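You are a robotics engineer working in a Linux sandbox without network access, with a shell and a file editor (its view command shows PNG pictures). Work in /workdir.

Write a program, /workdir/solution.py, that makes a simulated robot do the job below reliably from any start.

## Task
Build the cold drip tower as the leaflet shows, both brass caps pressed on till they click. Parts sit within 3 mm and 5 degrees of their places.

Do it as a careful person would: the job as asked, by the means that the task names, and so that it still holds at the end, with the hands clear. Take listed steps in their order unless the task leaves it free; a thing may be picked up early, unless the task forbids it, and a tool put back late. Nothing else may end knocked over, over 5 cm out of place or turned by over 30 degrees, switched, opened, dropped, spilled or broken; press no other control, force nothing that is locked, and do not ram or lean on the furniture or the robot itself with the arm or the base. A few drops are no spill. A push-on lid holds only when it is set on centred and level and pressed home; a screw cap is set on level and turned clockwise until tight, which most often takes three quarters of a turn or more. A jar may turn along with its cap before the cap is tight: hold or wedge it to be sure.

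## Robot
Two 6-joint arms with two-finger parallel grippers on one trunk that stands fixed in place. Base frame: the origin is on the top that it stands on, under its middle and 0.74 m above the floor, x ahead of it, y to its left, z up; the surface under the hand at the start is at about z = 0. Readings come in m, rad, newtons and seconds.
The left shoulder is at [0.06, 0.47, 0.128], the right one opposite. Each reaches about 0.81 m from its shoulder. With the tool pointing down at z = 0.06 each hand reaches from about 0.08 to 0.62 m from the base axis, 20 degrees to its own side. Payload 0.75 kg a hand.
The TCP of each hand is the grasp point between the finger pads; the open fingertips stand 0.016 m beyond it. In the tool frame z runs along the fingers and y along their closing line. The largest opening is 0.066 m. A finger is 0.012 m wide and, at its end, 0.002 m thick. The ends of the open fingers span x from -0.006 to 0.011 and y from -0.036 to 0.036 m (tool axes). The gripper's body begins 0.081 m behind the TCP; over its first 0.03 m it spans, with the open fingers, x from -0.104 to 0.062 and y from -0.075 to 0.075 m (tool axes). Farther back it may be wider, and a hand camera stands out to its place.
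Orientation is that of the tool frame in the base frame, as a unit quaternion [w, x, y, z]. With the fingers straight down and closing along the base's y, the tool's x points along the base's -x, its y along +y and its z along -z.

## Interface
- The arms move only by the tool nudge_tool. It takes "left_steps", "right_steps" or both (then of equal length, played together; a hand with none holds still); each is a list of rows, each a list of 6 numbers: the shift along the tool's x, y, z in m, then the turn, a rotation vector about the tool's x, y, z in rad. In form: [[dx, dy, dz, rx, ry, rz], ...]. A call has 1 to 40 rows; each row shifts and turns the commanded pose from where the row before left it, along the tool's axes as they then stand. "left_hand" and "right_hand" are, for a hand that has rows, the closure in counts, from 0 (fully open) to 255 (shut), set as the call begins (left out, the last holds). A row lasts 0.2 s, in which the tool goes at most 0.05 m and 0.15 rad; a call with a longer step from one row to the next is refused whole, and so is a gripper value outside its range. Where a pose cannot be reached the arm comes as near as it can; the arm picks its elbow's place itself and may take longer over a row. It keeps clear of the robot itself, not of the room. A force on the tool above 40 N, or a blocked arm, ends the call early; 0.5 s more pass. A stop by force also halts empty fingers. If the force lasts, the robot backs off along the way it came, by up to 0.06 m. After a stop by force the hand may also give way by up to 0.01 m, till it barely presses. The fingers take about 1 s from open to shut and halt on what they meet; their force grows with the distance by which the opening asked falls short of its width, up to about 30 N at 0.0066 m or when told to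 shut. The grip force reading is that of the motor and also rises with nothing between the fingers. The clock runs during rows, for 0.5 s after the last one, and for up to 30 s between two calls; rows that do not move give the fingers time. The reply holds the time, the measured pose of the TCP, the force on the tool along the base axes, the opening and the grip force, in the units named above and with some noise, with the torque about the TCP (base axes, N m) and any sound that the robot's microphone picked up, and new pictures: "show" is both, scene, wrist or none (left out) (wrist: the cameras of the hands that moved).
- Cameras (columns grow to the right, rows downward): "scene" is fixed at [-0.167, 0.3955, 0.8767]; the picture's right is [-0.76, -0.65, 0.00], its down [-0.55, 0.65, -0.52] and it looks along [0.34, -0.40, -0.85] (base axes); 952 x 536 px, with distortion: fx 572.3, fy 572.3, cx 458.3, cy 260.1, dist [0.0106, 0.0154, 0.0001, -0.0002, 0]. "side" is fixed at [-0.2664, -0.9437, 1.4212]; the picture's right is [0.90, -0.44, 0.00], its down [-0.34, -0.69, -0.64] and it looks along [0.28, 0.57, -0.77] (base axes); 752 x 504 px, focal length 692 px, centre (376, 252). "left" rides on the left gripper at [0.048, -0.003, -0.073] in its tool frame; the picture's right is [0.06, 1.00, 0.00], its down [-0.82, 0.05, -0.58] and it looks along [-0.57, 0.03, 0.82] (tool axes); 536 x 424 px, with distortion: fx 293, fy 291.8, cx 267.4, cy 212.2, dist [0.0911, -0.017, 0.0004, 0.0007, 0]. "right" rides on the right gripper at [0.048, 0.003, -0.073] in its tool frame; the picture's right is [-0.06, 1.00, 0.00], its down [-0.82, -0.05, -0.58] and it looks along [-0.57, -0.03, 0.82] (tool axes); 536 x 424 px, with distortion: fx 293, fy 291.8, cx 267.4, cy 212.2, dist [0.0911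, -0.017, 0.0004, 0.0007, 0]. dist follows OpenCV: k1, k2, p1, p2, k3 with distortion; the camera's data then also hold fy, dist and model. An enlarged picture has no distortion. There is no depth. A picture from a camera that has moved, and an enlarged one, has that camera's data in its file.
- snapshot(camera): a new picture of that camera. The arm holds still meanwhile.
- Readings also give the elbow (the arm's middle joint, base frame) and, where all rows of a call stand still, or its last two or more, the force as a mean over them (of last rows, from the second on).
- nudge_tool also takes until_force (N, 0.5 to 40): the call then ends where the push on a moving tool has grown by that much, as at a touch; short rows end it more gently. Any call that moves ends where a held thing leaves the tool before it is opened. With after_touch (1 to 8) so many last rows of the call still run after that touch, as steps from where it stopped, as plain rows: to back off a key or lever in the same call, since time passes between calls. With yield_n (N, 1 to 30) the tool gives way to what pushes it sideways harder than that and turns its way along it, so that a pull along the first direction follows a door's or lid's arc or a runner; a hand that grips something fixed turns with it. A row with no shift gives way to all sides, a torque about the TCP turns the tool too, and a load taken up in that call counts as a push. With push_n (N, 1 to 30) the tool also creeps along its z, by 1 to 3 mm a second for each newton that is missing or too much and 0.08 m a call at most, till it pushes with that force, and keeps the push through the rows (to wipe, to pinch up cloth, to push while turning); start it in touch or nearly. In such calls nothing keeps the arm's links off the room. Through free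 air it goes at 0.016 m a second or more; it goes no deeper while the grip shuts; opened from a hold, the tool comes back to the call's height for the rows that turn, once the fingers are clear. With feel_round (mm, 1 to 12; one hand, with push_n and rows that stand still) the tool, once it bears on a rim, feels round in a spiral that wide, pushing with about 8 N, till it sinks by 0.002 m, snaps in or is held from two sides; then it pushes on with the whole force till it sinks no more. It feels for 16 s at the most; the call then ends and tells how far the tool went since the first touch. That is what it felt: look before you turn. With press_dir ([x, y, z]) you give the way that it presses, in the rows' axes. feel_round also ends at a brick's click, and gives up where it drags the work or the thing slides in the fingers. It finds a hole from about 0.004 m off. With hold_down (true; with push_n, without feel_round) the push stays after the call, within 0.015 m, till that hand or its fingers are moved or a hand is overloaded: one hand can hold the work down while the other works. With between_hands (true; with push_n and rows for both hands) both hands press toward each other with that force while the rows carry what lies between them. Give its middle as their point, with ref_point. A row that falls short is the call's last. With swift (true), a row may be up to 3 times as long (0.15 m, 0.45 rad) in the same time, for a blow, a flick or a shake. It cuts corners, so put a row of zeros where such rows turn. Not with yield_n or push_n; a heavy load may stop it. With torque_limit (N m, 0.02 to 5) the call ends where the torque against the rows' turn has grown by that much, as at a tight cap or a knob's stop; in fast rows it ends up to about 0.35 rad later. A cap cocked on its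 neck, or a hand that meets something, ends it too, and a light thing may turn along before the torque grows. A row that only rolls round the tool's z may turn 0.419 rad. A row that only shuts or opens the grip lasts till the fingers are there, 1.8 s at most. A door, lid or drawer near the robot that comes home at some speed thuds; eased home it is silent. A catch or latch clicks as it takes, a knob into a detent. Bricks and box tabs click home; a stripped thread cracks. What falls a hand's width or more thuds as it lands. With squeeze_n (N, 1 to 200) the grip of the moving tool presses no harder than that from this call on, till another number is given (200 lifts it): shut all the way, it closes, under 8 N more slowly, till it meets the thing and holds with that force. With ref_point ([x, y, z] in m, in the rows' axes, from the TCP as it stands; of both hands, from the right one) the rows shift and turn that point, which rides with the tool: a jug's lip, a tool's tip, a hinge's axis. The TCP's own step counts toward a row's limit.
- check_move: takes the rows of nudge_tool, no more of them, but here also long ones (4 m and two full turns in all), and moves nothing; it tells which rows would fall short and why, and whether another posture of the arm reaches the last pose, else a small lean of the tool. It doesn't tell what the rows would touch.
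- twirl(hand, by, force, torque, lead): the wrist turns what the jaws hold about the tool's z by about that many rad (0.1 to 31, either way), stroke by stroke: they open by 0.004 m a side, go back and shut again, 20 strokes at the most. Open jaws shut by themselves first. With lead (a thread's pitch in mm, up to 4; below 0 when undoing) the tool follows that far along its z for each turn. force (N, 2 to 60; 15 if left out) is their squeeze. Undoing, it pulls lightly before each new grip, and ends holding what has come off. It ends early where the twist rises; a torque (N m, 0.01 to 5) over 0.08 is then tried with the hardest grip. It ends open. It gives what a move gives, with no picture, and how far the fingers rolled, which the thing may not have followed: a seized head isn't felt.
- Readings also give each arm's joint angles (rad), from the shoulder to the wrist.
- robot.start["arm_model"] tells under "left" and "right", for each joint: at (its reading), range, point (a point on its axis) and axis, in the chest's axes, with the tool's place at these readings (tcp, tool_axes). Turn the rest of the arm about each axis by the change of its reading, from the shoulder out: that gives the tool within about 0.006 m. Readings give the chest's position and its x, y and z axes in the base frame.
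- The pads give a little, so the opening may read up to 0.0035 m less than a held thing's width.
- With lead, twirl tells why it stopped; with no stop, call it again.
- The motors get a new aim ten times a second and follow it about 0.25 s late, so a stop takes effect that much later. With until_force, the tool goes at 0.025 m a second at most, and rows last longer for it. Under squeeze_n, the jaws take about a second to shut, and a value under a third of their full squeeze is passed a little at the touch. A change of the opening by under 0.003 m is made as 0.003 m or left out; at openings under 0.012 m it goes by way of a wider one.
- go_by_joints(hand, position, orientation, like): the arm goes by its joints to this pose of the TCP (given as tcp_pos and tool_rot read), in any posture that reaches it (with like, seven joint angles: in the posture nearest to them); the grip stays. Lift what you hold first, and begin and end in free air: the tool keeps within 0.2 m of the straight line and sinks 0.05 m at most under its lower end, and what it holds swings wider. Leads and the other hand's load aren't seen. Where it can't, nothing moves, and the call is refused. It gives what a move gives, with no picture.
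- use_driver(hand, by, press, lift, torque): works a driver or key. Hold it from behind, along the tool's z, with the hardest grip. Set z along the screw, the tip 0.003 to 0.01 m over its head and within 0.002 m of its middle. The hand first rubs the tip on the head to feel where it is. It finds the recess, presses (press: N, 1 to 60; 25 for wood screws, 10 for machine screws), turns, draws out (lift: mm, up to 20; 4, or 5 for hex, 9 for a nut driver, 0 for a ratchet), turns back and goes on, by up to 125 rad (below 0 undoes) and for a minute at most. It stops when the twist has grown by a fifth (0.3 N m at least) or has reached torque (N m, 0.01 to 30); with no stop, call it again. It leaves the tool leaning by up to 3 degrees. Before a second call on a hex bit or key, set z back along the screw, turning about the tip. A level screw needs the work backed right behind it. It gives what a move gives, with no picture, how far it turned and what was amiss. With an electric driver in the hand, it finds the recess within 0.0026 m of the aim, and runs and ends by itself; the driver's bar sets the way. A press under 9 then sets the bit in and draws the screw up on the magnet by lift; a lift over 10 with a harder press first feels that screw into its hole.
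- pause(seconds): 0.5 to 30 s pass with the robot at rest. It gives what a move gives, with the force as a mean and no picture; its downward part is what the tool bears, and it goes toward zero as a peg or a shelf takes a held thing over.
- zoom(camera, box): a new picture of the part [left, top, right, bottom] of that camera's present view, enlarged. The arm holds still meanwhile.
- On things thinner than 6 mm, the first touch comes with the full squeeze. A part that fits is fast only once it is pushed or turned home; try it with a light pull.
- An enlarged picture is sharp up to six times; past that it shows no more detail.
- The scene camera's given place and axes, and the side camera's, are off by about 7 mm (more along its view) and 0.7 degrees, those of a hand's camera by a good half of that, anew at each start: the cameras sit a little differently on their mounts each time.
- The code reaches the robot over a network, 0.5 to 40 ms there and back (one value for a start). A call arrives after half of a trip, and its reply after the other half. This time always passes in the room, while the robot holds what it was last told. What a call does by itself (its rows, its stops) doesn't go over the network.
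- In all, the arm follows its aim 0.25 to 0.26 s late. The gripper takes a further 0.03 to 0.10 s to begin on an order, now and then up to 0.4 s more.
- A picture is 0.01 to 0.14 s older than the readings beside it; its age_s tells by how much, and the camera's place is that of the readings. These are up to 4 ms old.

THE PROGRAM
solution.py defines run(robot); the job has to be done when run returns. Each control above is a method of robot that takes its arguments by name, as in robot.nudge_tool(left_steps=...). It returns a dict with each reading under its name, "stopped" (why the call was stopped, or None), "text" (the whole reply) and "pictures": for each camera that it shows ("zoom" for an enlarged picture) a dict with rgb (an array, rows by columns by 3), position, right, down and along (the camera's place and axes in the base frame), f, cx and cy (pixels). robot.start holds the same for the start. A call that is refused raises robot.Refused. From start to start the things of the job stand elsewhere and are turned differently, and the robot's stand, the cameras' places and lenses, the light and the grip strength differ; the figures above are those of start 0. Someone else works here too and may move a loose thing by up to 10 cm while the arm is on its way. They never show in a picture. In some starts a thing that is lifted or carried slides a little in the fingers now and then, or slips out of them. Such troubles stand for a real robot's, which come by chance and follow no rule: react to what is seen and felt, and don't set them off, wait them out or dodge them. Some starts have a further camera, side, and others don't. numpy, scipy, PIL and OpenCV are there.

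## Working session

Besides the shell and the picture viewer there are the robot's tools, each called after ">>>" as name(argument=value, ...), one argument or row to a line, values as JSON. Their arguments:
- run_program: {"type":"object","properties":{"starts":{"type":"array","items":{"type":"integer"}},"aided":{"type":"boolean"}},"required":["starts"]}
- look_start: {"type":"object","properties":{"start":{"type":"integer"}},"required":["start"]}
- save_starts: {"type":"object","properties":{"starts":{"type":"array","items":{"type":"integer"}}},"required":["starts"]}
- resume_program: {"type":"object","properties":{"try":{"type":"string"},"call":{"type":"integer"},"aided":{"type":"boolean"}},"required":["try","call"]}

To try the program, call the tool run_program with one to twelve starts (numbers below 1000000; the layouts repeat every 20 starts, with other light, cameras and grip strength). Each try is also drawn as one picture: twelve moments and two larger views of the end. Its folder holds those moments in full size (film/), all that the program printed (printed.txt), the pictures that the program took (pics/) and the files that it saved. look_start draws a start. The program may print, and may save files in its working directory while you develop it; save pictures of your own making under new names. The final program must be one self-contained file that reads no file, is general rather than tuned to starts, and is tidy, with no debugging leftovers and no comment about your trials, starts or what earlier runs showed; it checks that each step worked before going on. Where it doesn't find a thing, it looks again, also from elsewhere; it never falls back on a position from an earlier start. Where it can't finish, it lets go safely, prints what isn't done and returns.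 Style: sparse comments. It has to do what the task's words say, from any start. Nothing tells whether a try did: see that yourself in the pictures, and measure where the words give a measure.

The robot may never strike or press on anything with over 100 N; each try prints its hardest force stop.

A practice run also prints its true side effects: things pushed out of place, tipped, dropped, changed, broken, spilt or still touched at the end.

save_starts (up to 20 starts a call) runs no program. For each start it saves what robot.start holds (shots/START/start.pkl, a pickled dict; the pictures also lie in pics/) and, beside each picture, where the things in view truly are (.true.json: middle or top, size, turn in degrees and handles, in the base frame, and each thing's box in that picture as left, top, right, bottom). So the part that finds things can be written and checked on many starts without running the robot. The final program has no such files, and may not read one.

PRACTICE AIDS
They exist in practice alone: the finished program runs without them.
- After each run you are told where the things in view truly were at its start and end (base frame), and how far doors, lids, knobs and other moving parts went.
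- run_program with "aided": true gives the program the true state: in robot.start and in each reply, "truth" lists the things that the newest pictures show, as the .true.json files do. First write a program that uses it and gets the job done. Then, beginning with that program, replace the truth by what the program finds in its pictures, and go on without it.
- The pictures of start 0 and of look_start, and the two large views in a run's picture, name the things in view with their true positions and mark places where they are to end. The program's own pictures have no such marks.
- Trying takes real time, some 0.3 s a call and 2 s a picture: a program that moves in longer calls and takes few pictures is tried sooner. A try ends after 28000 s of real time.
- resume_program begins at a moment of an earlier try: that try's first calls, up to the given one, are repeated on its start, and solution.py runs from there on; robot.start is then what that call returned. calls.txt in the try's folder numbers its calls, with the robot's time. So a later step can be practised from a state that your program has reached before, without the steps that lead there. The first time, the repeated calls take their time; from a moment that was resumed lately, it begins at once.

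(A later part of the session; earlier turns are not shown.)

```bash
cd /workdir/dev; sed -n 200,240p m2.py; cat m3.py m4.py
```

```text
            maps = cv2.initUndistortRectifyMap(K, np.array(picture['dist'], float), None, square,
                                               tuple(self.size), cv2.CV_32FC1)
            self.rgb, whole = cv2.remap(self.rgb, *maps, cv2.INTER_CUBIC), cv2.remap(whole, *maps, cv2.INTER_NEAREST)
        self.whole = cv2.erode(whole, np.ones((9, 9), np.uint8), borderType=cv2.BORDER_CONSTANT, borderValue=0) > 0
        self.free, self.depth = self.whole, self.whole * np.uint8(255)
        image = cv2.GaussianBlur(self.rgb.astype(np.float32), (0, 0), 0.8) @ OPPONENT.T
        self.slope = (4 * np.dstack([cv2.Sobel(image, -1, 1, 0), cv2.Sobel(image, -1, 0, 1)])).astype(np.int16)
        self.light = (cv2.GaussianBlur(image[..., 0], (0, 0), 3) / 1.2 + 20).astype(np.uint8)
        self.evidence = self.tint = None

    def project(self, X):
        return X[..., :2] / np.maximum(X[..., 2:], 5 * MM) * self.f + self.centre

    def index(self, u, step=1):
        i = (u + 0.5).astype(np.int32)
        return i[..., 1].clip(0, self.size[1] - 1) // step, i[..., 0].clip(0, self.size[0] - 1) // step

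    def blank(self, solids):
        """Notes how near the robot is in each pixel, given points of its convex pieces in camera axes."""
        depth = np.full(self.whole.shape, 255, np.uint8)
        for corners in sorted((c[c[:, 2] > 8 * MM] for c in solids), key=lambda c: -c[:, 2].sum() / (len(c) + 1e-9)):
            if len(corners) > 2:
                hull = cv2.convexHull(self.project(corners).round().astype(np.int32))
                cv2.fillConvexPoly(depth, hull, min(int(corners[:, 2].mean() / (4 * MM)), 254))
        self.depth = cv2.erode(depth, np.ones((9, 9), np.uint8)) * self.whole
        self.free = self.depth == 255

    def likeness(self, kind, white):
        """How much more each pixel has this kind's colour than that of the wood; half size."""
        if self.tint is None:
            small = cv2.resize(self.rgb, tuple((self.size + 1) // 2), interpolation=cv2.INTER_AREA)
            mix = np.array([[1 / 3, 1 / 3, 1 / 3], [1, -1.4, 0.4], [-0.05, -1.05, 0.95]])
            self.tint = (np.log(small / white + 0.06) @ mix.T).astype(np.float32)
        density = {}
        for name in {kind, 'table', 'board'}:
            mean, sd = np.float32(TINTS[name])
            density[name] = (1 + ((self.tint - mean) ** 2) @ sd ** -2 / 6) ** -4.5
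        return density[kind] / (sum(density.values()) + 0.01)

    def peaks(self, u, n, reach):
        """Offsets and strengths of the three clearest edges across each outline point."""


# Finding the things

CLEARNESS = {'carafe': 0.12, 'pale post': 0.18, 'board': 0.17, 'base': 0.17, 'deck': 0.22, 'dark post': 0.24,
             'chamber': 0.26, 'glass': 0.29, 'needle': 0.29}
SURE, LIKELY = 0.75, 0.45
CELL = 6 * MM
FIELD = np.arange(0.0, 0.56, CELL), np.arange(-0.6, 0.6, CELL), np.array([6, 16, 28, 42, 58, 76, 96]) * MM


def rests(shape):
    """The ways in which a shape may rest, with its middle over the origin."""
    if shape.slabs:
        turns = list(about(2, np.arange(12) * np.pi / 12))
    else:
        turns = [np.eye(3), about(0, np.pi)]
        if shape.height > shape.radius:
            turns += list(about(2, np.arange(10) * np.pi / 5) @ about(1, np.pi / 2))
    poses = [pose(-R @ shape.middle, R) for R in turns]
    return [shifted(T, UP * (5 * MM - apply(T, shape.skin)[:, 2].min())) for T in poses]


def votes(shape, maps, voxels):
    """For each way to rest, how well the colours fit the shape at each place on the table."""
    total = sum(likeness[pixel] * weight for likeness, (pixel, weight) in zip(maps, voxels))
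    volume = (total / (sum(weight for _, weight in voxels) + 0.3)).reshape([len(axis) for axis in FIELD])
    near = np.arange(-np.ceil(shape.bulk / CELL) - 3, np.ceil(shape.bulk / CELL) + 4) * CELL
    heat = []
    for T in rests(shape):
        d = shape.distance(apply(inv(T), grid(near, near, FIELD[2]))).reshape(len(near), len(near), -1)
        inside, around = d < 3 * MM, (d > 8 * MM) & (d < 20 * MM) & (d < 3 * MM).any((0, 1))
        kernel = (inside / inside.sum() - 0.7 * around / around.sum()).astype(np.float32)
        heat.append(sum(cv2.filter2D(volume[..., k], -1, kernel[..., k], borderType=cv2.BORDER_CONSTANT)
                        for k in np.flatnonzero(inside.any((0, 1)))))
    return np.array(heat)


def facing(stages, spot):
    """The nearest stages that have this spot in view."""
    stages = sorted(stages, key=lambda s: norm(s[1][:3, 3] - spot))
    return [s for s in stages if s[0].whole[s[0].index(s[0].project(apply(inv(s[1]), spot)))]][:9]


class World(Belief):
    def __init__(self):
        super().__init__()
        self.white = {}

    def calibrate(self, hand, views):
        """Takes the table's colour and the camera's place on the hand from its own pictures."""
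        view = views[0]
        rgb = np.sort([v.rgb for v in views], axis=0)[-3]
        still = View(hand, dict(rgb=rgb, f=view.f, cx=view.centre[0], cy=view.centre[1]), view.stance)
        still.whole, still.depth = view.whole, view.depth
        fingers = Thing('fingers', finger_edges(view.stance[hand].opening))
        self.set(fingers, np.eye(4), spread(0.05, 0.05), hand)
        self.shake(self.sights([still], [fingers]), self.P, tries=1500, rounds=6)
        self.accept(self.fit([still], [fingers])[0])
        self.forget(fingers)
        for view in views:
            self.cover(view)
        pixels = np.concatenate([view.rgb[::6, ::6][view.free[::6, ::6]] for view in views]).astype(float)
        pixels = pixels[np.argsort(pixels.sum(1))]
        self.white[hand] = np.median(pixels[len(pixels) // 2:len(pixels) * 9 // 10], axis=0)

    def register(self, base, views):
        """Finds the base and the arms' errors together, first by colour and then by edges."""
        spots = grid(np.arange(-120, 121, 16), np.arange(-72, 73, 16), [20]) * MM
        inside = (abs(spots[:, :2]) < [0.1, 0.05]).all(1) & (norm(spots[:, :2], axis=1) > 0.027)
        weights = np.where(inside, 1 / inside.sum(), -1 / (~inside).sum())
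        maps = {v: cv2.GaussianBlur((v.likeness('base', self.white[v.hand]) - 0.5) * v.free[::2, ::2], (0, 0), 2)
                for v in views}

        def patch(sight, moves, *_):
            return maps[sight.view][sight.view.index(sight.moved(moves, spots), 2)] @ weights

        found = []
        for yaw in (0, np.pi / 2):
            self.x = self.prior.copy()
            self.set(base, pose([0.27, 0, 0], about(2, yaw)), spread([70, 70, 0], [0, 0, 35]))
            rating = self.shake(self.sights(views, [base], 12, 5), self.P, tries=400, rounds=8, rate=patch)
            found.append((rating, self.x.copy(), self.where(base)))
        _, self.x, T = max(found, key=first)
        self.set(base, T, spread([20, 20, 0], [0, 0, 8]))
        self.shake(self.sights(views, [base], 12, 5), self.P / 4, rounds=6, rate=patch)
        self.shake(self.sights(views, [base]), self.P / 16, tries=300, rounds=6)
        P, sights = self.fit(views, [base], ((8, 3.5),) + STAGES)
        if len(sights) < 4 or np.percentile([s.support for s in sights], 25) < 0.45:
            self.x = self.prior.copy()
            return False
        self.accept(P)
        return True

    def voxels(self, views, level=0):
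        """Pixels and weights, for each view, of a grid over this level."""
        points, result = (grid(*FIELD) + UP * level).astype(np.float32), []
        for view in views:
            X = apply(inv(self.frames(view)[0][0]).astype(np.float32), points)
            u = view.project(X)
            weight = (view.free[view.index(u)] & (X[:, 2] > 0.03)) / (1 + ((X * X).sum(1) / 0.1) ** 2)
            result.append((tuple(i.astype(np.int16) for i in view.index(u, 2)), weight))
        return level, result

    def stages(self, thing, views):
        """For each view: the camera, the poses of the other things and the likeness to the thing's colour."""
        return [(view, camera, {t: found[t][0] for t in self.things}, view.likeness(thing.kind, self.white[view.hand]))
                for view in views for (camera, _), found in [self.frames(view)]]

    def match(self, thing, T, stages, cov, rounds=2, **effort):
        """Refines a guess at a thing's pose by its edges, with the rest held; rates it by edges and colour."""
        for k in range(rounds):
            sights = [Sight(view, camera, thing, {**scene, thing: T}) for view, camera, scene, _ in stages]
            sights = sorted((s for s in sights if len(s.X) >= 10), key=lambda s: -len(s.X))[:7]
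            move, rating = search(sights, cov / 6 ** k, self.rng, **effort)
            T = T @ twist(move)
        inner, colours = apply(T, 0.88 * thing.shape.skin + 0.12 * thing.shape.middle), [[0]]
        for view, camera, _, likeness in stages:
            u = view.project(apply(inv(camera), inner))
            colours.append(likeness[view.index(u[view.free[view.index(u)]], 2)])
        rating *= np.concatenate(colours).mean() * (0.8 if T[2, 2] < -0.7 else 1) * (len(sights) > 1)
        return rating / CLEARNESS.get(thing.kind, 0.33), T

    def air(self, thing, T):
        """Distance of the thing from the nearest other one or the table; below zero where it reaches in."""
        gaps = [apply(T, thing.shape.skin)[:, 2].min()]
        for other in self.things:
            if other.parent not in SIDE and other is not thing and not ('post' in thing.kind and other.kind == 'peg'):
                between = inv(self.where(other)) @ T
                gaps += [other.shape.distance(apply(between, thing.shape.skin)).min(),
                         thing.shape.distance(apply(inv(between), other.shape.skin)).min()]
        return min(gaps)

    def find(self, thing, views, voxels, allowed=None):
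        """Looks for a thing all over a level; returns how well it was seen, about 1 for well, and its pose."""
        shape, stages, (level, pixels) = thing.shape, self.stages(thing, views), voxels
        heat = votes(shape, [stage[3] for stage in stages], pixels)
        cells = grid(*FIELD[:2], [level]).reshape(*heat.shape[1:], 3)
        heat *= allowed(cells) if allowed else 1
        for other in self.things:
            if other.kind in (thing.kind, 'leaflet'):
                heat[:, other.shape.distance(apply(inv(self.where(other)), cells + UP * 0.02)) < 15 * MM] = 0
        cov, best = spread([9, 6, 5], [3, 3, 8]) if shape.slabs else spread([6, 6, 5], [12, 12, 0]), (0, None)
        for _ in range(5):
            spot = cells[np.unravel_index(heat.max(0).argmax(), heat.shape[1:])]
            close, nearest = norm(cells - spot, axis=-1) < 0.6 * shape.bulk + CELL, facing(stages, spot)
            ranks = heat[:, close].max(1)
            guesses = [self.match(thing, shifted(T, cells[close][k]), nearest[:6], cov, 1, tries=100)
                       for T, rank, k in zip(rests(shape), ranks, heat[:, close].argmax(1))
                       if rank > max(0.7 * ranks.max(), 0.05)]
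            guesses = [T for _, T in sorted(guesses, key=first, reverse=True)[:2]]
            for T in guesses + [T @ shape.flip for T in guesses[:1]]:
                rating, T = self.match(thing, T, nearest, cov / 2, 3)
                best = max(best, (rating * np.interp(abs(self.air(thing, T)), [3 * MM, 10 * MM], [1, 0]), T), key=first)
            if best[0] > SURE and thing.kind != 'board':
                break
            heat[:, close] = 0
        return best

    def probe(self, thing, views, T):
        """Like find, for a thing that may have fallen onto this seat."""
        stages, cov = facing(self.stages(thing, views), T[:3, 3]), spread([4, 4, 5], [10, 10, 3])
        return max((self.match(thing, shifted(guess, UP * height), stages, cov, 3)
                    for guess in (T, T @ thing.shape.flip) for height in (0, 8 * MM, 20 * MM)), key=first)


# Planning

# Width, heights of the fingertips on the part, and how far behind the tips it is held, in mm
GRIPS = {
    'carafe': (56, (20, 28), 9), 'chamber': (48, (24, 34), 9), 'glass': (58, (30, 40), 9),
    'white lid': (46, (5,), 4), 'black lid': (48, (6.3,), 4), 'blue lid': (58, (6.3,), 4),
    'dark post': (22, (52, 66), 8), 'pale post': (22, (40, 52), 8), 'deck': (56, (2,), 4),
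    'plunger': (8, (43.5,), 5), 'needle': (13, (68,), 5), 'cap': (20, (4,), 6),
}
TILTS = np.array([-1.9, -1.6, -1.3, -0.9, -0.5, -0.25, 0, 0.25, 0.5, 0.7, 0.9, 1.05, 1.2, 1.35, 1.6, 1.9])
LOWEST = np.array([-1.1, -1.75, 0.3, -2.9, 0.25, -2.9])
HIGHEST = np.array([1.31, 1.17, 2.9, 2.9, 1.9, 2.9])
BACK, RISE = 70 * MM, 40 * MM
FIXTURES = [(Shape().turned([(110, 0), (110, 25), (78, 25), (78, 190)]), pose(shoulder(side) * [1, 1, 0]))
            for side in (-1, 1)]
FIXTURES += [(Shape().turned([(65, 0), (65, 90)]), pose()),
             (Shape().turned([(42, 0), (42, 700)]), pose(R=about(1, -0.2)))]


def grips(kind):
    """Poses of the tool on a part, each with a cost."""
    _, heights, depth = GRIPS[kind]
    tilt, height, shift = grid(TILTS, heights, (0, -14, 14, -26, 26) if kind == 'deck' else (0,)).T
    pad = np.c_[3.5 + 3 * np.sin(tilt), 0 * tilt, np.full(len(tilt), 16 - depth)] * MM
    G = pointing(np.outer(shift * MM, [1, 0, 0]), 0, tilt) @ pose(-pad)
    tips = apply(G, finger(0, 1, [0])[0])[..., 2].min(1)
    return shifted(G, np.outer(height * MM - tips, UP)), 0.8 * (tilt - 0.5) ** 2 + abs(shift) / 25


def spins(thing, T):
    """The poses in which the thing looks just as it does in T."""
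    if thing.shape.slabs:
        return T @ pose(R=about(2, np.array([0, np.pi])))
    return T @ pose(R=about(2, np.arctan2(T[2, 1], T[2, 0]) + np.arange(24) * np.pi / 12))


def gaping(kind):
    return min(GRIPS[kind][0] * MM + 16 * MM, OPEN)


def backed(T, distances):
    return T[..., None, :, :] @ pose(-np.outer(distances, UP))


def raised(T, heights):
    return pose(np.outer(heights, UP)) @ T[..., None, :, :]


def strain(q):
    """Cost of postures near the limits or with a twisted forearm; infinite beyond them."""
    edge = np.minimum(q - LOWEST, HIGHEST - q)
    cost = (np.maximum(0, 1 - edge / [0.1, 0.1, 0.45, 0.3, 0.4, 0.3]) ** 2).sum(-1)
    return np.where((edge >= 0).all(-1), 1.5 * cost + 0.12 * q[..., 3] ** 2 + 0.04 * q[..., 5] ** 2, np.inf)


class Planner(World):
    floor = 0

    def balls(self, hand, q, opening, load=None):
        """Balls that cover the arm, the fingers and a load, given as a thing and its pose in the hand."""
        frames, back = self.chain(hand, q)[0], np.array([0, 5, 11, 19, 29, 41, 54, 68, 82]) * MM
        cuts = np.concatenate([finger(opening, sign, back) for sign in (1, -1)])
        local = np.concatenate([cuts, (cuts[:, :1] + cuts[:, 3:]) / 2], 1).reshape(-1, 3)
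        radii = np.repeat(np.tile(0.1 * back, 2), 5)
        if load:
            skin = load[0].shape.skin
            skin = apply(load[1], skin[np.linspace(0, len(skin) - 1, min(len(skin), 90)).astype(int)])
            local, radii = np.r_[local, skin], np.r_[radii, np.full(len(skin), 2 * MM)]
        middles, sizes = arm_balls(frames)
        return np.concatenate([apply(frames[-1], local), middles], -2), np.r_[radii, sizes + 4 * MM]

    def room(self, middles, radii, skip=None, others=None):
        """Free space round each ball, up to 40 mm; others are the balls of the other arm."""
        points, radii = middles.reshape(-1, 3), np.broadcast_to(radii, middles.shape[:-1]).ravel()
        d = np.minimum(np.minimum(points[:, 2] - self.floor, 0.66 - points[:, 0]) - radii, 0.04)
        solids = [(t.shape, self.where(t)) for t in self.things if t.parent not in SIDE and t is not skip]
        for shape, T in solids + FIXTURES:
            middle = apply(T, shape.middle)
            near = np.flatnonzero((points[:, 2] - radii < apply(T, shape.skin)[:, 2].max() + 0.04)
                                  & (abs(points[:, 1] - middle[1]) < shape.bulk + 0.09))
            d[near] = np.minimum(d[near], shape.distance(apply(inv(T), points[near])) - radii[near])
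        if others is not None:
            for middle, radius in zip(*others):
                d = np.minimum(d, norm(points - middle, axis=1) - radii - radius - 15 * MM)
        return d.reshape(middles.shape[:-1])

    def toll(self, hand, T, opening, load=None, skip=None, others=None):
        """Cost of each series of tool poses; infinite where the arm cannot follow it freely."""
        q = self.solve(hand, T)
        cost = strain(q).max(-1)
        cost[~(abs(np.diff(q, axis=-2)).max((-1, -2), initial=0) < 0.7)] = np.inf
        good = np.isfinite(cost)
        if good.any():
            d = self.room(*self.balls(hand, q[good], opening, load), skip, others).min(-2)
            tight = np.maximum(0, 1 - d / (14 * MM)) ** 2
            cost[good] += np.where(d.min(-1) > -0.6 * MM, 0.08 * tight.sum(-1) + 2 * tight[:, -24:].max(-1), np.inf)
        return cost

    def pick_toll(self, hand, thing, T):
        toll = self.toll(hand, backed(T, [0, BACK / 4, BACK / 2, BACK]), gaping(thing.kind), skip=thing)
        good = np.isfinite(toll)
        toll[good] += self.toll(hand, raised(T[good], [RISE / 2, RISE, 1.5 * RISE]), GRIPS[thing.kind][0] * MM, skip=thing)
        return toll / 2 + 3 * T[..., 2, 1] ** 2

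    def place_toll(self, hand, thing, T, entry):
        width = GRIPS[thing.kind][0] * MM
        toll = self.toll(hand, raised(T, np.linspace(0, entry + RISE, 4)), width, skip=thing)
        good = np.isfinite(toll)
        toll[good] += self.toll(hand, backed(T[good], [0, BACK / 3, BACK]), min(width + 12 * MM, OPEN), skip=thing)
        return toll / 2

    def grasp(self, thing, start, end, entry=0):
        """The cheapest way to take the thing in one pose and set it down in another: cost, hand and grip."""
        G, extra = grips(thing.kind)
        picks, options = spins(thing, start)[:, None] @ G, []
        for hand in SIDE:
            pick = self.pick_toll(hand, thing, picks)
            cost = extra + pick.min(0)
            good = np.isfinite(cost)
            cost[good] += self.place_toll(hand, thing, spins(thing, end)[:, None] @ G[good], entry).min(0)
            best = cost.argmin()
            options.append((cost[best], hand, inv(start) @ picks[pick[:, best].argmin(), best]))
        return min(options, key=first)

    def havens(self, thing):
        """Free places on the table and the boards, as poses in which the thing rests there."""
        ways = [T for T in rests(thing.shape) if abs(T[2, 2] - 0.5 * (thing.kind != 'needle')) < 0.6]
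        for _ in range(1500):
            level, T = self.rng.choice([0, 10 * MM]), ways[self.rng.integers(len(ways)) * self.rng.integers(2)]
            T = shifted(T, [self.rng.uniform(0.12, 0.42), self.rng.normal(0, 0.15), level - 5 * MM])
            skin = apply(T, thing.shape.skin)
            if (self.room(skin + UP * 25 * MM, 0, thing).min() > 20 * MM
                    and self.room(skin * [1, 1, 0] + UP * (level + 2 * MM), 0, thing).max() < 3 * MM
                    and self.air(thing, shifted(T, UP * 25 * MM)) > 20 * MM):
                yield T

    def stopover(self, thing, seat, entry):
        """A free place from which the thing can go to its seat, after the way to put it there."""
        options = []
        for T in itertools.islice(self.havens(thing), 120):
            cost, hand, G = self.grasp(thing, self.where(thing), T)
            cost += self.grasp(thing, T, seat, entry)[0] if np.isfinite(cost) else 0
            options.append((cost + 1 - T[2, 2], hand, G, T))
            if np.isfinite([option[0] for option in options]).sum() > 5:
                break
        return min(options, key=first, default=(np.inf,))

    def lookout(self, hand, target, others, side):
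        """Joint angles from which this hand's camera sees the target past the other arm; side rates its bearings."""
        heading, tilt, reach = grid(np.arange(24) * np.pi / 12, (0.1, 0.35, 0.6, 0.85), (0.17, 0.22, 0.28, 0.35)).T
        camera = mount(SIDE[hand])
        T = pointing(target, heading, tilt) @ pose(-apply(camera, np.outer(reach, [0, -0.25, 0.97])))
        eye = (T @ camera)[:, :3, 3]
        ray = (eye - target) / reach[:, None]
        cost = self.toll(hand, T[:, None], OPEN, others=others)
        line = target + ray[:, None] * np.linspace(0.045, 0.16, 9)[:, None]
        blocked = np.maximum(0, 1 - self.room(line, 0, others=(others[0], others[1] - 15 * MM)).min(1) / 0.022)
        cost += 3 * blocked + 10 * reach + 4 * (ray[:, 2] - 0.55) ** 2 + side(ray[:, :2] / norm(ray[:, :2], axis=1)[:, None])
        return self.solve(hand, T[cost.argmin()]) if np.isfinite(cost.min()) else None

    def route(self, hand, start, goal, opening, load, others):
        """A free way through joint space, as a list of postures, or None."""
        def clear(q):
            return self.room(*self.balls(hand, q, opening, load), others=others)

        ends = np.array([start, goal])
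        lifts = self.solve(hand, raised(self.tool(hand, ends), [0.04, 0.09, 0.16])).reshape(-1, 6)
        mixed = start + (goal - start) * self.rng.uniform(size=(40, 1)) + self.rng.normal(0, 0.25, (40, 6))
        mixed[:, 1] -= self.rng.uniform(0, 0.7, 40)
        nodes = np.r_[lifts, [rest_posture(hand)], mixed]
        nodes = nodes[np.isfinite(strain(nodes))]
        nodes = np.r_[ends, nodes[clear(nodes).min(-1) > 0.022]]
        spots, given = self.balls(hand, nodes, opening)[0][:, ::12], clear(ends)
        lengths = norm(spots[:, None] - spots, axis=-1).max(-1) + 0.08 * norm(nodes[:, None] - nodes, axis=-1) + 0.03
        passed = set()
        for _ in range(150):
            before, way = dijkstra(lengths, indices=1, return_predecessors=True)[1], [0]
            if before[0] < 0:
                return None
            while way[-1] != 1:
                way.append(before[way[-1]])
            for a, b in zip(way, way[1:]):
                if (a, b) not in passed:
                    t = np.linspace(0, 1, int(lengths[a, b] / 0.015) + 2)[:, None]
                    need = np.full((len(t), given.shape[1]), 0.02)
                    for end, along in ((a, t), (b, 1 - t)):
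                        need = np.minimum(need, given[end] - 3 * MM + 0.15 * along * lengths[a, b]) if end < 2 else need
                    if (clear(nodes[a] + t * (nodes[b] - nodes[a])) < need).any():
                        lengths[a, b] = lengths[b, a] = 0
                        break
                    passed.add((a, b))
            else:
                return nodes[way]
        return None


def rest_posture(hand):
    side = SIDE[hand]
    return inverse(side, pointing([0.26, -0.33 * side, 0.26], 0.6 * side, 0.1))
```

```bash
cd /workdir/dev; cat m5.py m6.py
```

```text
# Moving and looking

class Trouble(Exception):
    pass


class Arm:
    """An arm's readings and its commanded joint angles, which lead them by sag and friction."""

    def __init__(self, hand):
        self.hand, self.side = hand, SIDE[hand]
        self.q = self.aim = self.opening = self.load = None
        self.way, self.bias = np.zeros(6), np.zeros((2, 6))

    def lag(self, q, way):
        r = norm((links(self.side, q)[4][:3, 3] - shoulder(self.side))[:2])
        sag = np.array([0, -0.055 * r, -0.005, 0, -0.002, 0])
        friction = np.array([0.002, 0.006 + 0.03 * r, 0.009, 0.002, 0.004, 0.003])
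        return sag + way * friction + (1 + way) / 2 * self.bias[0] + (1 - way) / 2 * self.bias[1]

    def aims(self, path):
        result, last = [], self.q
        for q in path:
            moving = abs(q - last) > [0.0005, 0.0008, 0.0008, 0.002, 0.002, 0.004]
            self.way, last = np.where(moving, np.sign(q - last), self.way), np.where(moving, q, last)
            result.append(q + self.lag(q, self.way))
        return result

    def learn(self, goal):
        self.bias += np.array([self.way >= 0, self.way <= 0]) * 0.5 * np.clip(goal - self.q, -0.015, 0.015)

    def rows(self, aims):
        """Rows that lead through these aims, none of them too long."""
        poses = forward(self.side, np.array([self.aim] + list(aims)))
        self.aim, rows = aims[-1], []
        for row in untwist(inv(poses[:-1]) @ poses[1:]):
            n = int(max(norm(row[:3]) / 0.048, norm(row[3:]) / 0.145)) + 1
            parts = twist(np.outer(np.arange(n + 1) / n, row))
            rows += untwist(inv(parts[:-1]) @ parts[1:]).tolist()
        return rows


def eased(count):
    t = np.arange(1, count + 1)[:, None] / count
    return t - 0.4 * np.sin(2 * np.pi * t) / (2 * np.pi)


def swing(side, nodes):
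    """Postures, a row apart, that lead through the nodes."""
    path = []
    for a, b in zip(nodes, nodes[1:]):
        poses = forward(side, np.linspace(a, b, 11))
        steps = untwist(inv(poses[:-1]) @ poses[1:])
        count = 10 * max(norm(steps[:, :3], axis=1).max() / 0.03, norm(steps[:, 3:], axis=1).max() / 0.1)
        path += list(a + (b - a) * eased(int(count) + 1))
    return path


def other(hand):
    return 'left' if hand == 'right' else 'right'


def jaws(hand, opening):
    if opening is None:
        return {}
    return {hand + '_hand': int(np.interp(opening / MM, [0, 10, 19, 35, 50, 66], [255, 220, 180, 120, 60, 0]))}


class Rig(Planner):
    def __init__(self, robot):
        super().__init__()
        self.robot, self.arms = robot, {hand: Arm(hand) for hand in SIDE}
        self.clicked, self.seen = False, []
        self.read(robot.start)
        for hand in SIDE:
            self.relax(hand)

    def read(self, reply):
        self.reply = reply
        for hand, arm in self.arms.items():
            q = read_joints(hand, reply)
            keep = 1 if arm.q is None else np.exp(-norm(q - arm.q) / 0.5)
            self.loosen(hand, LOCAL * (1 - keep ** 2), keep)
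            arm.q, arm.opening = q, reply[hand + '_width']

    def relax(self, hand):
        """Makes the command agree with where the arm is."""
        arm = self.arms[hand]
        arm.aim, arm.way, T = arm.q, np.zeros(6), forward(arm.side, arm.q)
        turn = np.roll(Rotation.from_matrix(T[:3, :3]).as_quat(), 1)
        with contextlib.suppress(self.robot.Refused):
            self.read(self.robot.go_by_joints(hand=hand, position=T[:3, 3].tolist(), orientation=turn.tolist(),
                                              like=list(self.reply[hand + '_joint angles'])))

    def send(self, rows, rest=1, **options):
        """Plays the rows of one or both hands; raises Trouble if they are cut short."""
        count = max(len(r) for r in rows.values()) + rest
        rows = {hand: r + [[0.0] * 6] * (count - len(r)) for hand, r in rows.items()}
        for k in range(0, count, 40):
            self.read(self.robot.nudge_tool(**{hand + '_steps': r[k:k + 40] for hand, r in rows.items()}, **options))
            self.clicked |= re.search('heard:.*(snap|click)', self.reply['text']) is not None
            if self.reply['stopped'] or 'out of reach' in self.reply['text']:
                why = self.reply['stopped'] or 'out of reach'
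                for hand in rows:
                    self.relax(hand)
                raise Trouble(f'the move was cut short: {why}')

    def follow(self, paths, learn=True, **options):
        self.send({hand: self.arms[hand].rows(self.arms[hand].aims(path)) for hand, path in paths.items()}, **options)
        for hand in paths if learn else ():
            self.arms[hand].learn(paths[hand][-1])

    def tcp(self, hand):
        return self.tool(hand, self.arms[hand].q)

    def glide(self, hand, T, stride=8 * MM, **options):
        """Moves the tool along a straight line."""
        start = self.tcp(hand)
        move = untwist(inv(start) @ T)
        count = int(max(norm(move[:3]) / stride, norm(move[3:]) / 0.05)) + 1
        path = self.solve(hand, start @ twist(eased(count) * move))
        if not (abs(np.diff(np.r_[[self.arms[hand].q], path], axis=0)) < 0.5).all():
            raise Trouble('a straight move is out of reach')
        self.follow({hand: path}, **options)

    def bulk(self, hand, q=None):
        """The balls of an arm that the other one has to avoid."""
        arm = self.arms[hand]
        middles, radii = self.balls(hand, arm.q if q is None else q, arm.opening, self.cargo(hand))
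        keep = (radii > 0.01) | (np.arange(len(radii)) % 7 == 0)
        return middles[..., keep, :].reshape(-1, 3), np.resize(np.maximum(radii[keep], 0.01), middles[..., keep, 0].size)

    def cargo(self, hand):
        load = self.arms[hand].load
        return load and (load, self.where(load))

    def travel(self, hand, goals, opening=None, oust=True):
        """Moves to the first of these postures; the other arm makes way for all of them if it has to."""
        arm, mate, goals = self.arms[hand], other(hand), np.reshape(goals, (-1, 6))
        for k in range(6):
            (middles, radii), (places, sizes) = self.bulk(hand, goals), self.bulk(mate)
            if oust and (k == 2 or (norm(middles[:, None] - places, axis=-1) - radii[:, None] - sizes).min() < 8 * MM):
                self.travel(mate, rest_posture(mate), oust=False)
                oust = False
            nodes = self.route(hand, arm.q, goals[0], opening or arm.opening, self.cargo(hand), self.bulk(mate))
            if nodes is not None:
                return self.follow({hand: swing(arm.side, nodes)}, **jaws(hand, opening))
        raise Trouble(f'the {hand} arm finds no free way')

    def grip(self, hand, opening):
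        self.send({hand: []}, rest=2 if opening else 5, **jaws(hand, opening))

    def snap(self, hands, keys=None):
        stance = {hand: Stance(arm.q, arm.opening, keys[hand] if keys else hand) for hand, arm in self.arms.items()}
        return [View(hand, self.robot.snapshot(camera=hand)['pictures'][hand], stance) for hand in hands]

    def look(self, hands, doubts=()):
        """Takes pictures and updates all that is known. Doubts are things and how far they may have moved."""
        views = self.snap(hands)
        for view in views:
            self.cover(view)
        for thing in self.things:
            if thing.parent in SIDE:
                self.loosen(thing, spread(0.15, 0.3))
            elif thing.kind in GRIPS:
                self.loosen(thing, spread(0.04, [0.03, 0.03, 0]))
            elif thing.kind in ('base', 'board'):
                self.loosen(thing, spread([0.15, 0.15, 0], [0, 0, 0.05]))
        steady = [t for t in self.things if t not in dict(doubts)]
        self.shake(self.sights(views, steady, 8), self.P, tries=60)
        if doubts:
            self.fit(views, steady, STAGES[:2])
        for thing, cov in doubts:
            self.recheck(thing, views, cov)
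        P, self.seen = self.fit(views, self.things)
        self.accept(P)
        return views

    def recheck(self, thing, views, cov):
        """Searches round a thing's place, and far along each of its axes, and takes a clearly better one."""
        sights = self.sights(views, [thing])
        for sight in sights:
            sight.A = np.eye(6)
        here = search(sights, spread(0.4, 0.4), self.rng, tries=40)[1]
        ranges = [cov] + [cov / 9 + spread(13 * axis, 0) for axis in np.eye(3)]
        move, rating = max((search(sights, P, self.rng, tries=300, rounds=6) for P in ranges), key=lambda f: f[1])
        if rating > 1.12 * here + 0.015:
            self.set(thing, thing.origin @ twist(self.x[self.span[thing]]) @ twist(move), cov / 4, thing.parent)

    def present(self, *things):
        """Whether the last pictures bore out enough of these things' outlines, as far as they were in view."""
        sights = [s for s in self.seen if s.thing in things]
        return sum(len(s.X) * (s.support - (0.22 if s.thing.shape.clear else 0.3)) for s in sights) >= 0


# Keeping track of the parts

PARTS = ['deck', 'deck', 'blue lid', 'white lid', 'black lid', 'dark post', 'dark post', 'glass', 'chamber',
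         'plunger', 'needle', 'pale post', 'pale post', 'cap', 'cap', 'carafe']
# What stands on each board to hold the posts and the needle, and where, in mm
HOLDERS = [('left', 'peg', 30, 30), ('left', 'peg', 30, 90), ('right', 'peg', 30, -30), ('right', 'peg', 30, -90),
           ('right', 'ring', 30, 40)]
# Place, heading and tilt of the left tool; the right one mirrors them
SURVEY = [(0.37, 0.13, 0.27, 1.5, -0.2), (0.2, 0.4, 0.2, -0.2, -0.1), (0.17, 0.31, 0.25, -1.3, -0.1),
          (0.26, 0.17, 0.22, -1.4, -0.1), (0.26, 0.16, 0.2, -1.1, 0.4), (0.39, 0.19, 0.26, -1.8, -0.1),
          (0.41, 0.15, 0.25, -2.9, -0.2), (0.3, 0.32, 0.22, -1.9, 0.4), (0.33, 0.3, 0.26, -1.7, -0.1),
          (0.38, 0.47, 0.27, -1.9, -0.1), (0.36, 0.49, 0.21, -1.6, 0.0)]


def survey_posture(hand, x, y, z, heading, tilt):
    side = SIDE[hand]
    return inverse(side, pointing([x, -side * y - 0.02 * (side > 0), z], -side * heading, tilt))


def upright(T):
    """The pose turned upright about its origin, by the least angle."""
    turn = np.cross(T[:3, 2], UP)
    return pose(T[:3, 3], rot(turn / (norm(turn) + 1e-12) * np.arctan2(norm(turn), T[2, 2])) @ T[:3, :3])


def lean(T):
    return np.degrees(np.arccos(np.clip(T[2, 2], -1, 1)))


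def jiggle(thing, shift, turn):
    return spread(shift, [turn, turn, turn * bool(thing.shape.slabs)])


class Scout(Rig):
    def survey(self, lower):
        """Calibrates the arms and finds the things; tells whether that went well."""
        World.__init__(self)
        views = []
        for k, station in enumerate(np.subtract(SURVEY, [0, 0, lower, 0, 0])):
            self.follow({h: swing(arm.side, [arm.q, survey_posture(h, *station)]) for h, arm in self.arms.items()})
            for hand in SIDE:
                self.put((hand, k), LOCAL)
            views += self.snap(SIDE, {hand: (hand, k) for hand in SIDE})
        for hand in SIDE:
            self.calibrate(hand, [view for view in views if view.hand == hand])
        found = self.locate(views)
        for key in itertools.product(SIDE, range(len(SURVEY))):
            self.drop(key)
        return found

    def locate(self, views):
        self.base, boards = Thing('base'), {hand: Thing('board') for hand in SIDE}
        if not self.register(self.base, views):
            return False
        voxels, middle = self.voxels(views), self.where(self.base)[1, 3]
        for hand, board in boards.items():
            rating, T = self.find(board, views, voxels, lambda cells: (middle - cells[..., 1]) * SIDE[hand] > 0.1)
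            if rating < LIKELY / 2:
                return False
            T = pose(T[:3, 3] * [1, 1, 0], about(2, np.arctan(T[1, 0] / T[0, 0])))
            self.set(board, T, spread([3, 3, 0], [0, 0, 1]))
        for hand, kind, x, y in HOLDERS:
            self.set(Thing(kind), pose(np.array([x, y, 10]) * MM), spread([1, 1, 0], 0), boards[hand])
        leaflet, middle = Thing('leaflet'), sum(self.where(board)[:3, 3] for board in boards.values()) / 2
        self.set(leaflet, pose(middle + [0.232, 0.005, 0.133], about(1, -np.pi / 3)), spread([8, 10, 8], [0.5, 2, 0.5]))
        self.shake(self.sights(views, [leaflet]), self.P, tries=400)
        self.accept(self.fit(views, [*boards.values(), leaflet, self.base])[0])
        self.gather(views, LIKELY)
        self.stale = bool(self.missing())
        return len(self.missing()) < 3

    def lose(self, thing):
        self.forget(thing)
        self.stale = True

    def missing(self):
        kinds = list(PARTS)
        for thing in self.things:
            if thing.kind in kinds:
                kinds.remove(thing.kind)
        return kinds

    def loose(self, kinds=GRIPS):
        return [thing for thing in self.things if thing.parent is None and thing.kind in kinds]

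    def tower(self):
        return [self.base] + [thing for thing in self.things if thing.parent is self.base]

    def gather(self, views, least, seats=()):
        """Finds the missing parts: on the table, on the base and the decks, or on one of the seats."""
        levels = [0] + [self.where(t)[2, 3] + t.shape.slabs[-1][1][2] - 5 * MM for t in self.tower() if t.shape.slabs]
        voxels, base, found = functools.cache(lambda level: self.voxels(views, level)), inv(self.where(self.base)), []

        def on_tower(cells):
            return (abs(apply(base, cells)[..., :2]) < [0.105, 0.055]).all(-1)

        for thing in map(Thing, self.missing()):
            best = max([(0, None)] + [self.probe(thing, views, T) for kind, T in seats if kind == thing.kind], key=first)
            for level in levels:
                if best[0] < SURE:
                    best = max(best, self.find(thing, views, voxels(level), on_tower if level else None), key=first)
            if best[0] > least:
                self.set(thing, best[1], jiggle(thing, 3, 4))
                self.recheck(thing, views, jiggle(thing, 2, 2))
                found.append(thing)
        self.accept(self.fit(views, self.things)[0])
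        for thing in found:
            self.settle(thing)

    def sweep(self, hand):
        """Pictures of the whole table, from places that differ each time."""
        views = []
        for station in SURVEY:
            varied = station + self.rng.normal(0, [0.015, 0.015, 0, 0.1, 0.05], (12, 5))
            varied[:, 2] += np.linspace(0, 0.12, 12)
            q = np.array([survey_posture(hand, *row) for row in varied])
            q = q[np.isfinite(strain(q))]
            for goal in q[self.room(*self.balls(hand, q, OPEN)).min(-1) > 25 * MM][:1]:
                self.travel(hand, goal, OPEN)
                views += self.look([hand])
        return views

    def circle(self, hand):
        """Pictures of the tower's top and foot from several sides."""
        views, top = [], max(self.where(t)[2, 3] + t.shape.height for t in self.tower())
        self.travel(other(hand), rest_posture(other(hand)))
        for height, turn in ((top - 0.02, -1), (top - 0.02, 1), (top / 2, 0)):
            target, away = self.where(self.base)[:3, 3] + UP * height, about(2, turn)[:2, 1] * SIDE[hand]
            post = self.lookout(hand, target, self.bulk(other(hand)), lambda bearings: 3 * bearings @ away)
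            if post is not None:
                self.travel(hand, post, OPEN)
                views += self.look([hand])
        return views

    def rescan(self, hand, seats):
        """Looks again, keeping high, and finds anew what is not where it was."""
        views, self.floor = [], 0.125
        try:
            for way, hand, least in ((self.sweep, hand, SURE), (self.circle, hand, SURE),
                                     (self.circle, other(hand), SURE), (self.sweep, other(hand), LIKELY)):
                views += way(hand)
                self.seen = self.fit(views, self.things)[1]
                if not self.present(self.base):
                    self.relocate(views)
                for thing in self.loose():
                    if not self.present(thing):
                        self.forget(thing)
                self.gather(views, least, seats)
                if not self.missing():
                    break
            self.stale = False
        finally:
            self.floor = 0

    def relocate(self, views):
        before = self.where(self.base)
        T = self.where(self.base) if self.register(self.base, views) else before
        self.set(self.base, max(spins(self.base, T), key=lambda S: S[:3, 0] @ before[:3, 0]), spread([2, 2, 0], [0, 0, 1]))

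    def pin_down(self, thing, T, shift, turn):
        """Takes it as measured that the thing has this pose on its parent; the spreads are in the parent's axes."""
        i, A = self.span[thing], adjoint(pose(R=T[:3, :3].T))
        gain = self.P[:, i] @ np.linalg.inv(self.P[np.ix_(i, i)] + A @ spread(shift, turn) @ A.T)
        self.x = self.x + gain @ (untwist(inv(thing.origin) @ T) - self.x[i])
        self.accept(self.P - gain @ self.P[i])

    def settle(self, thing):
        """A thing that seems to rest on the table or a board does so exactly."""
        T = self.where(thing)
        T = upright(T) if lean(T) < 3 else T
        low = apply(T, thing.shape.skin)[:, 2].min()
        floor = 10 * MM * (low > 5 * MM)
        if abs(low - floor) < 3 * MM:
            self.pin_down(thing, shifted(T, UP * (floor - low)), [99, 99, 0.2], [0.3, 0.3, 99] if lean(T) < 3 else 99)
```

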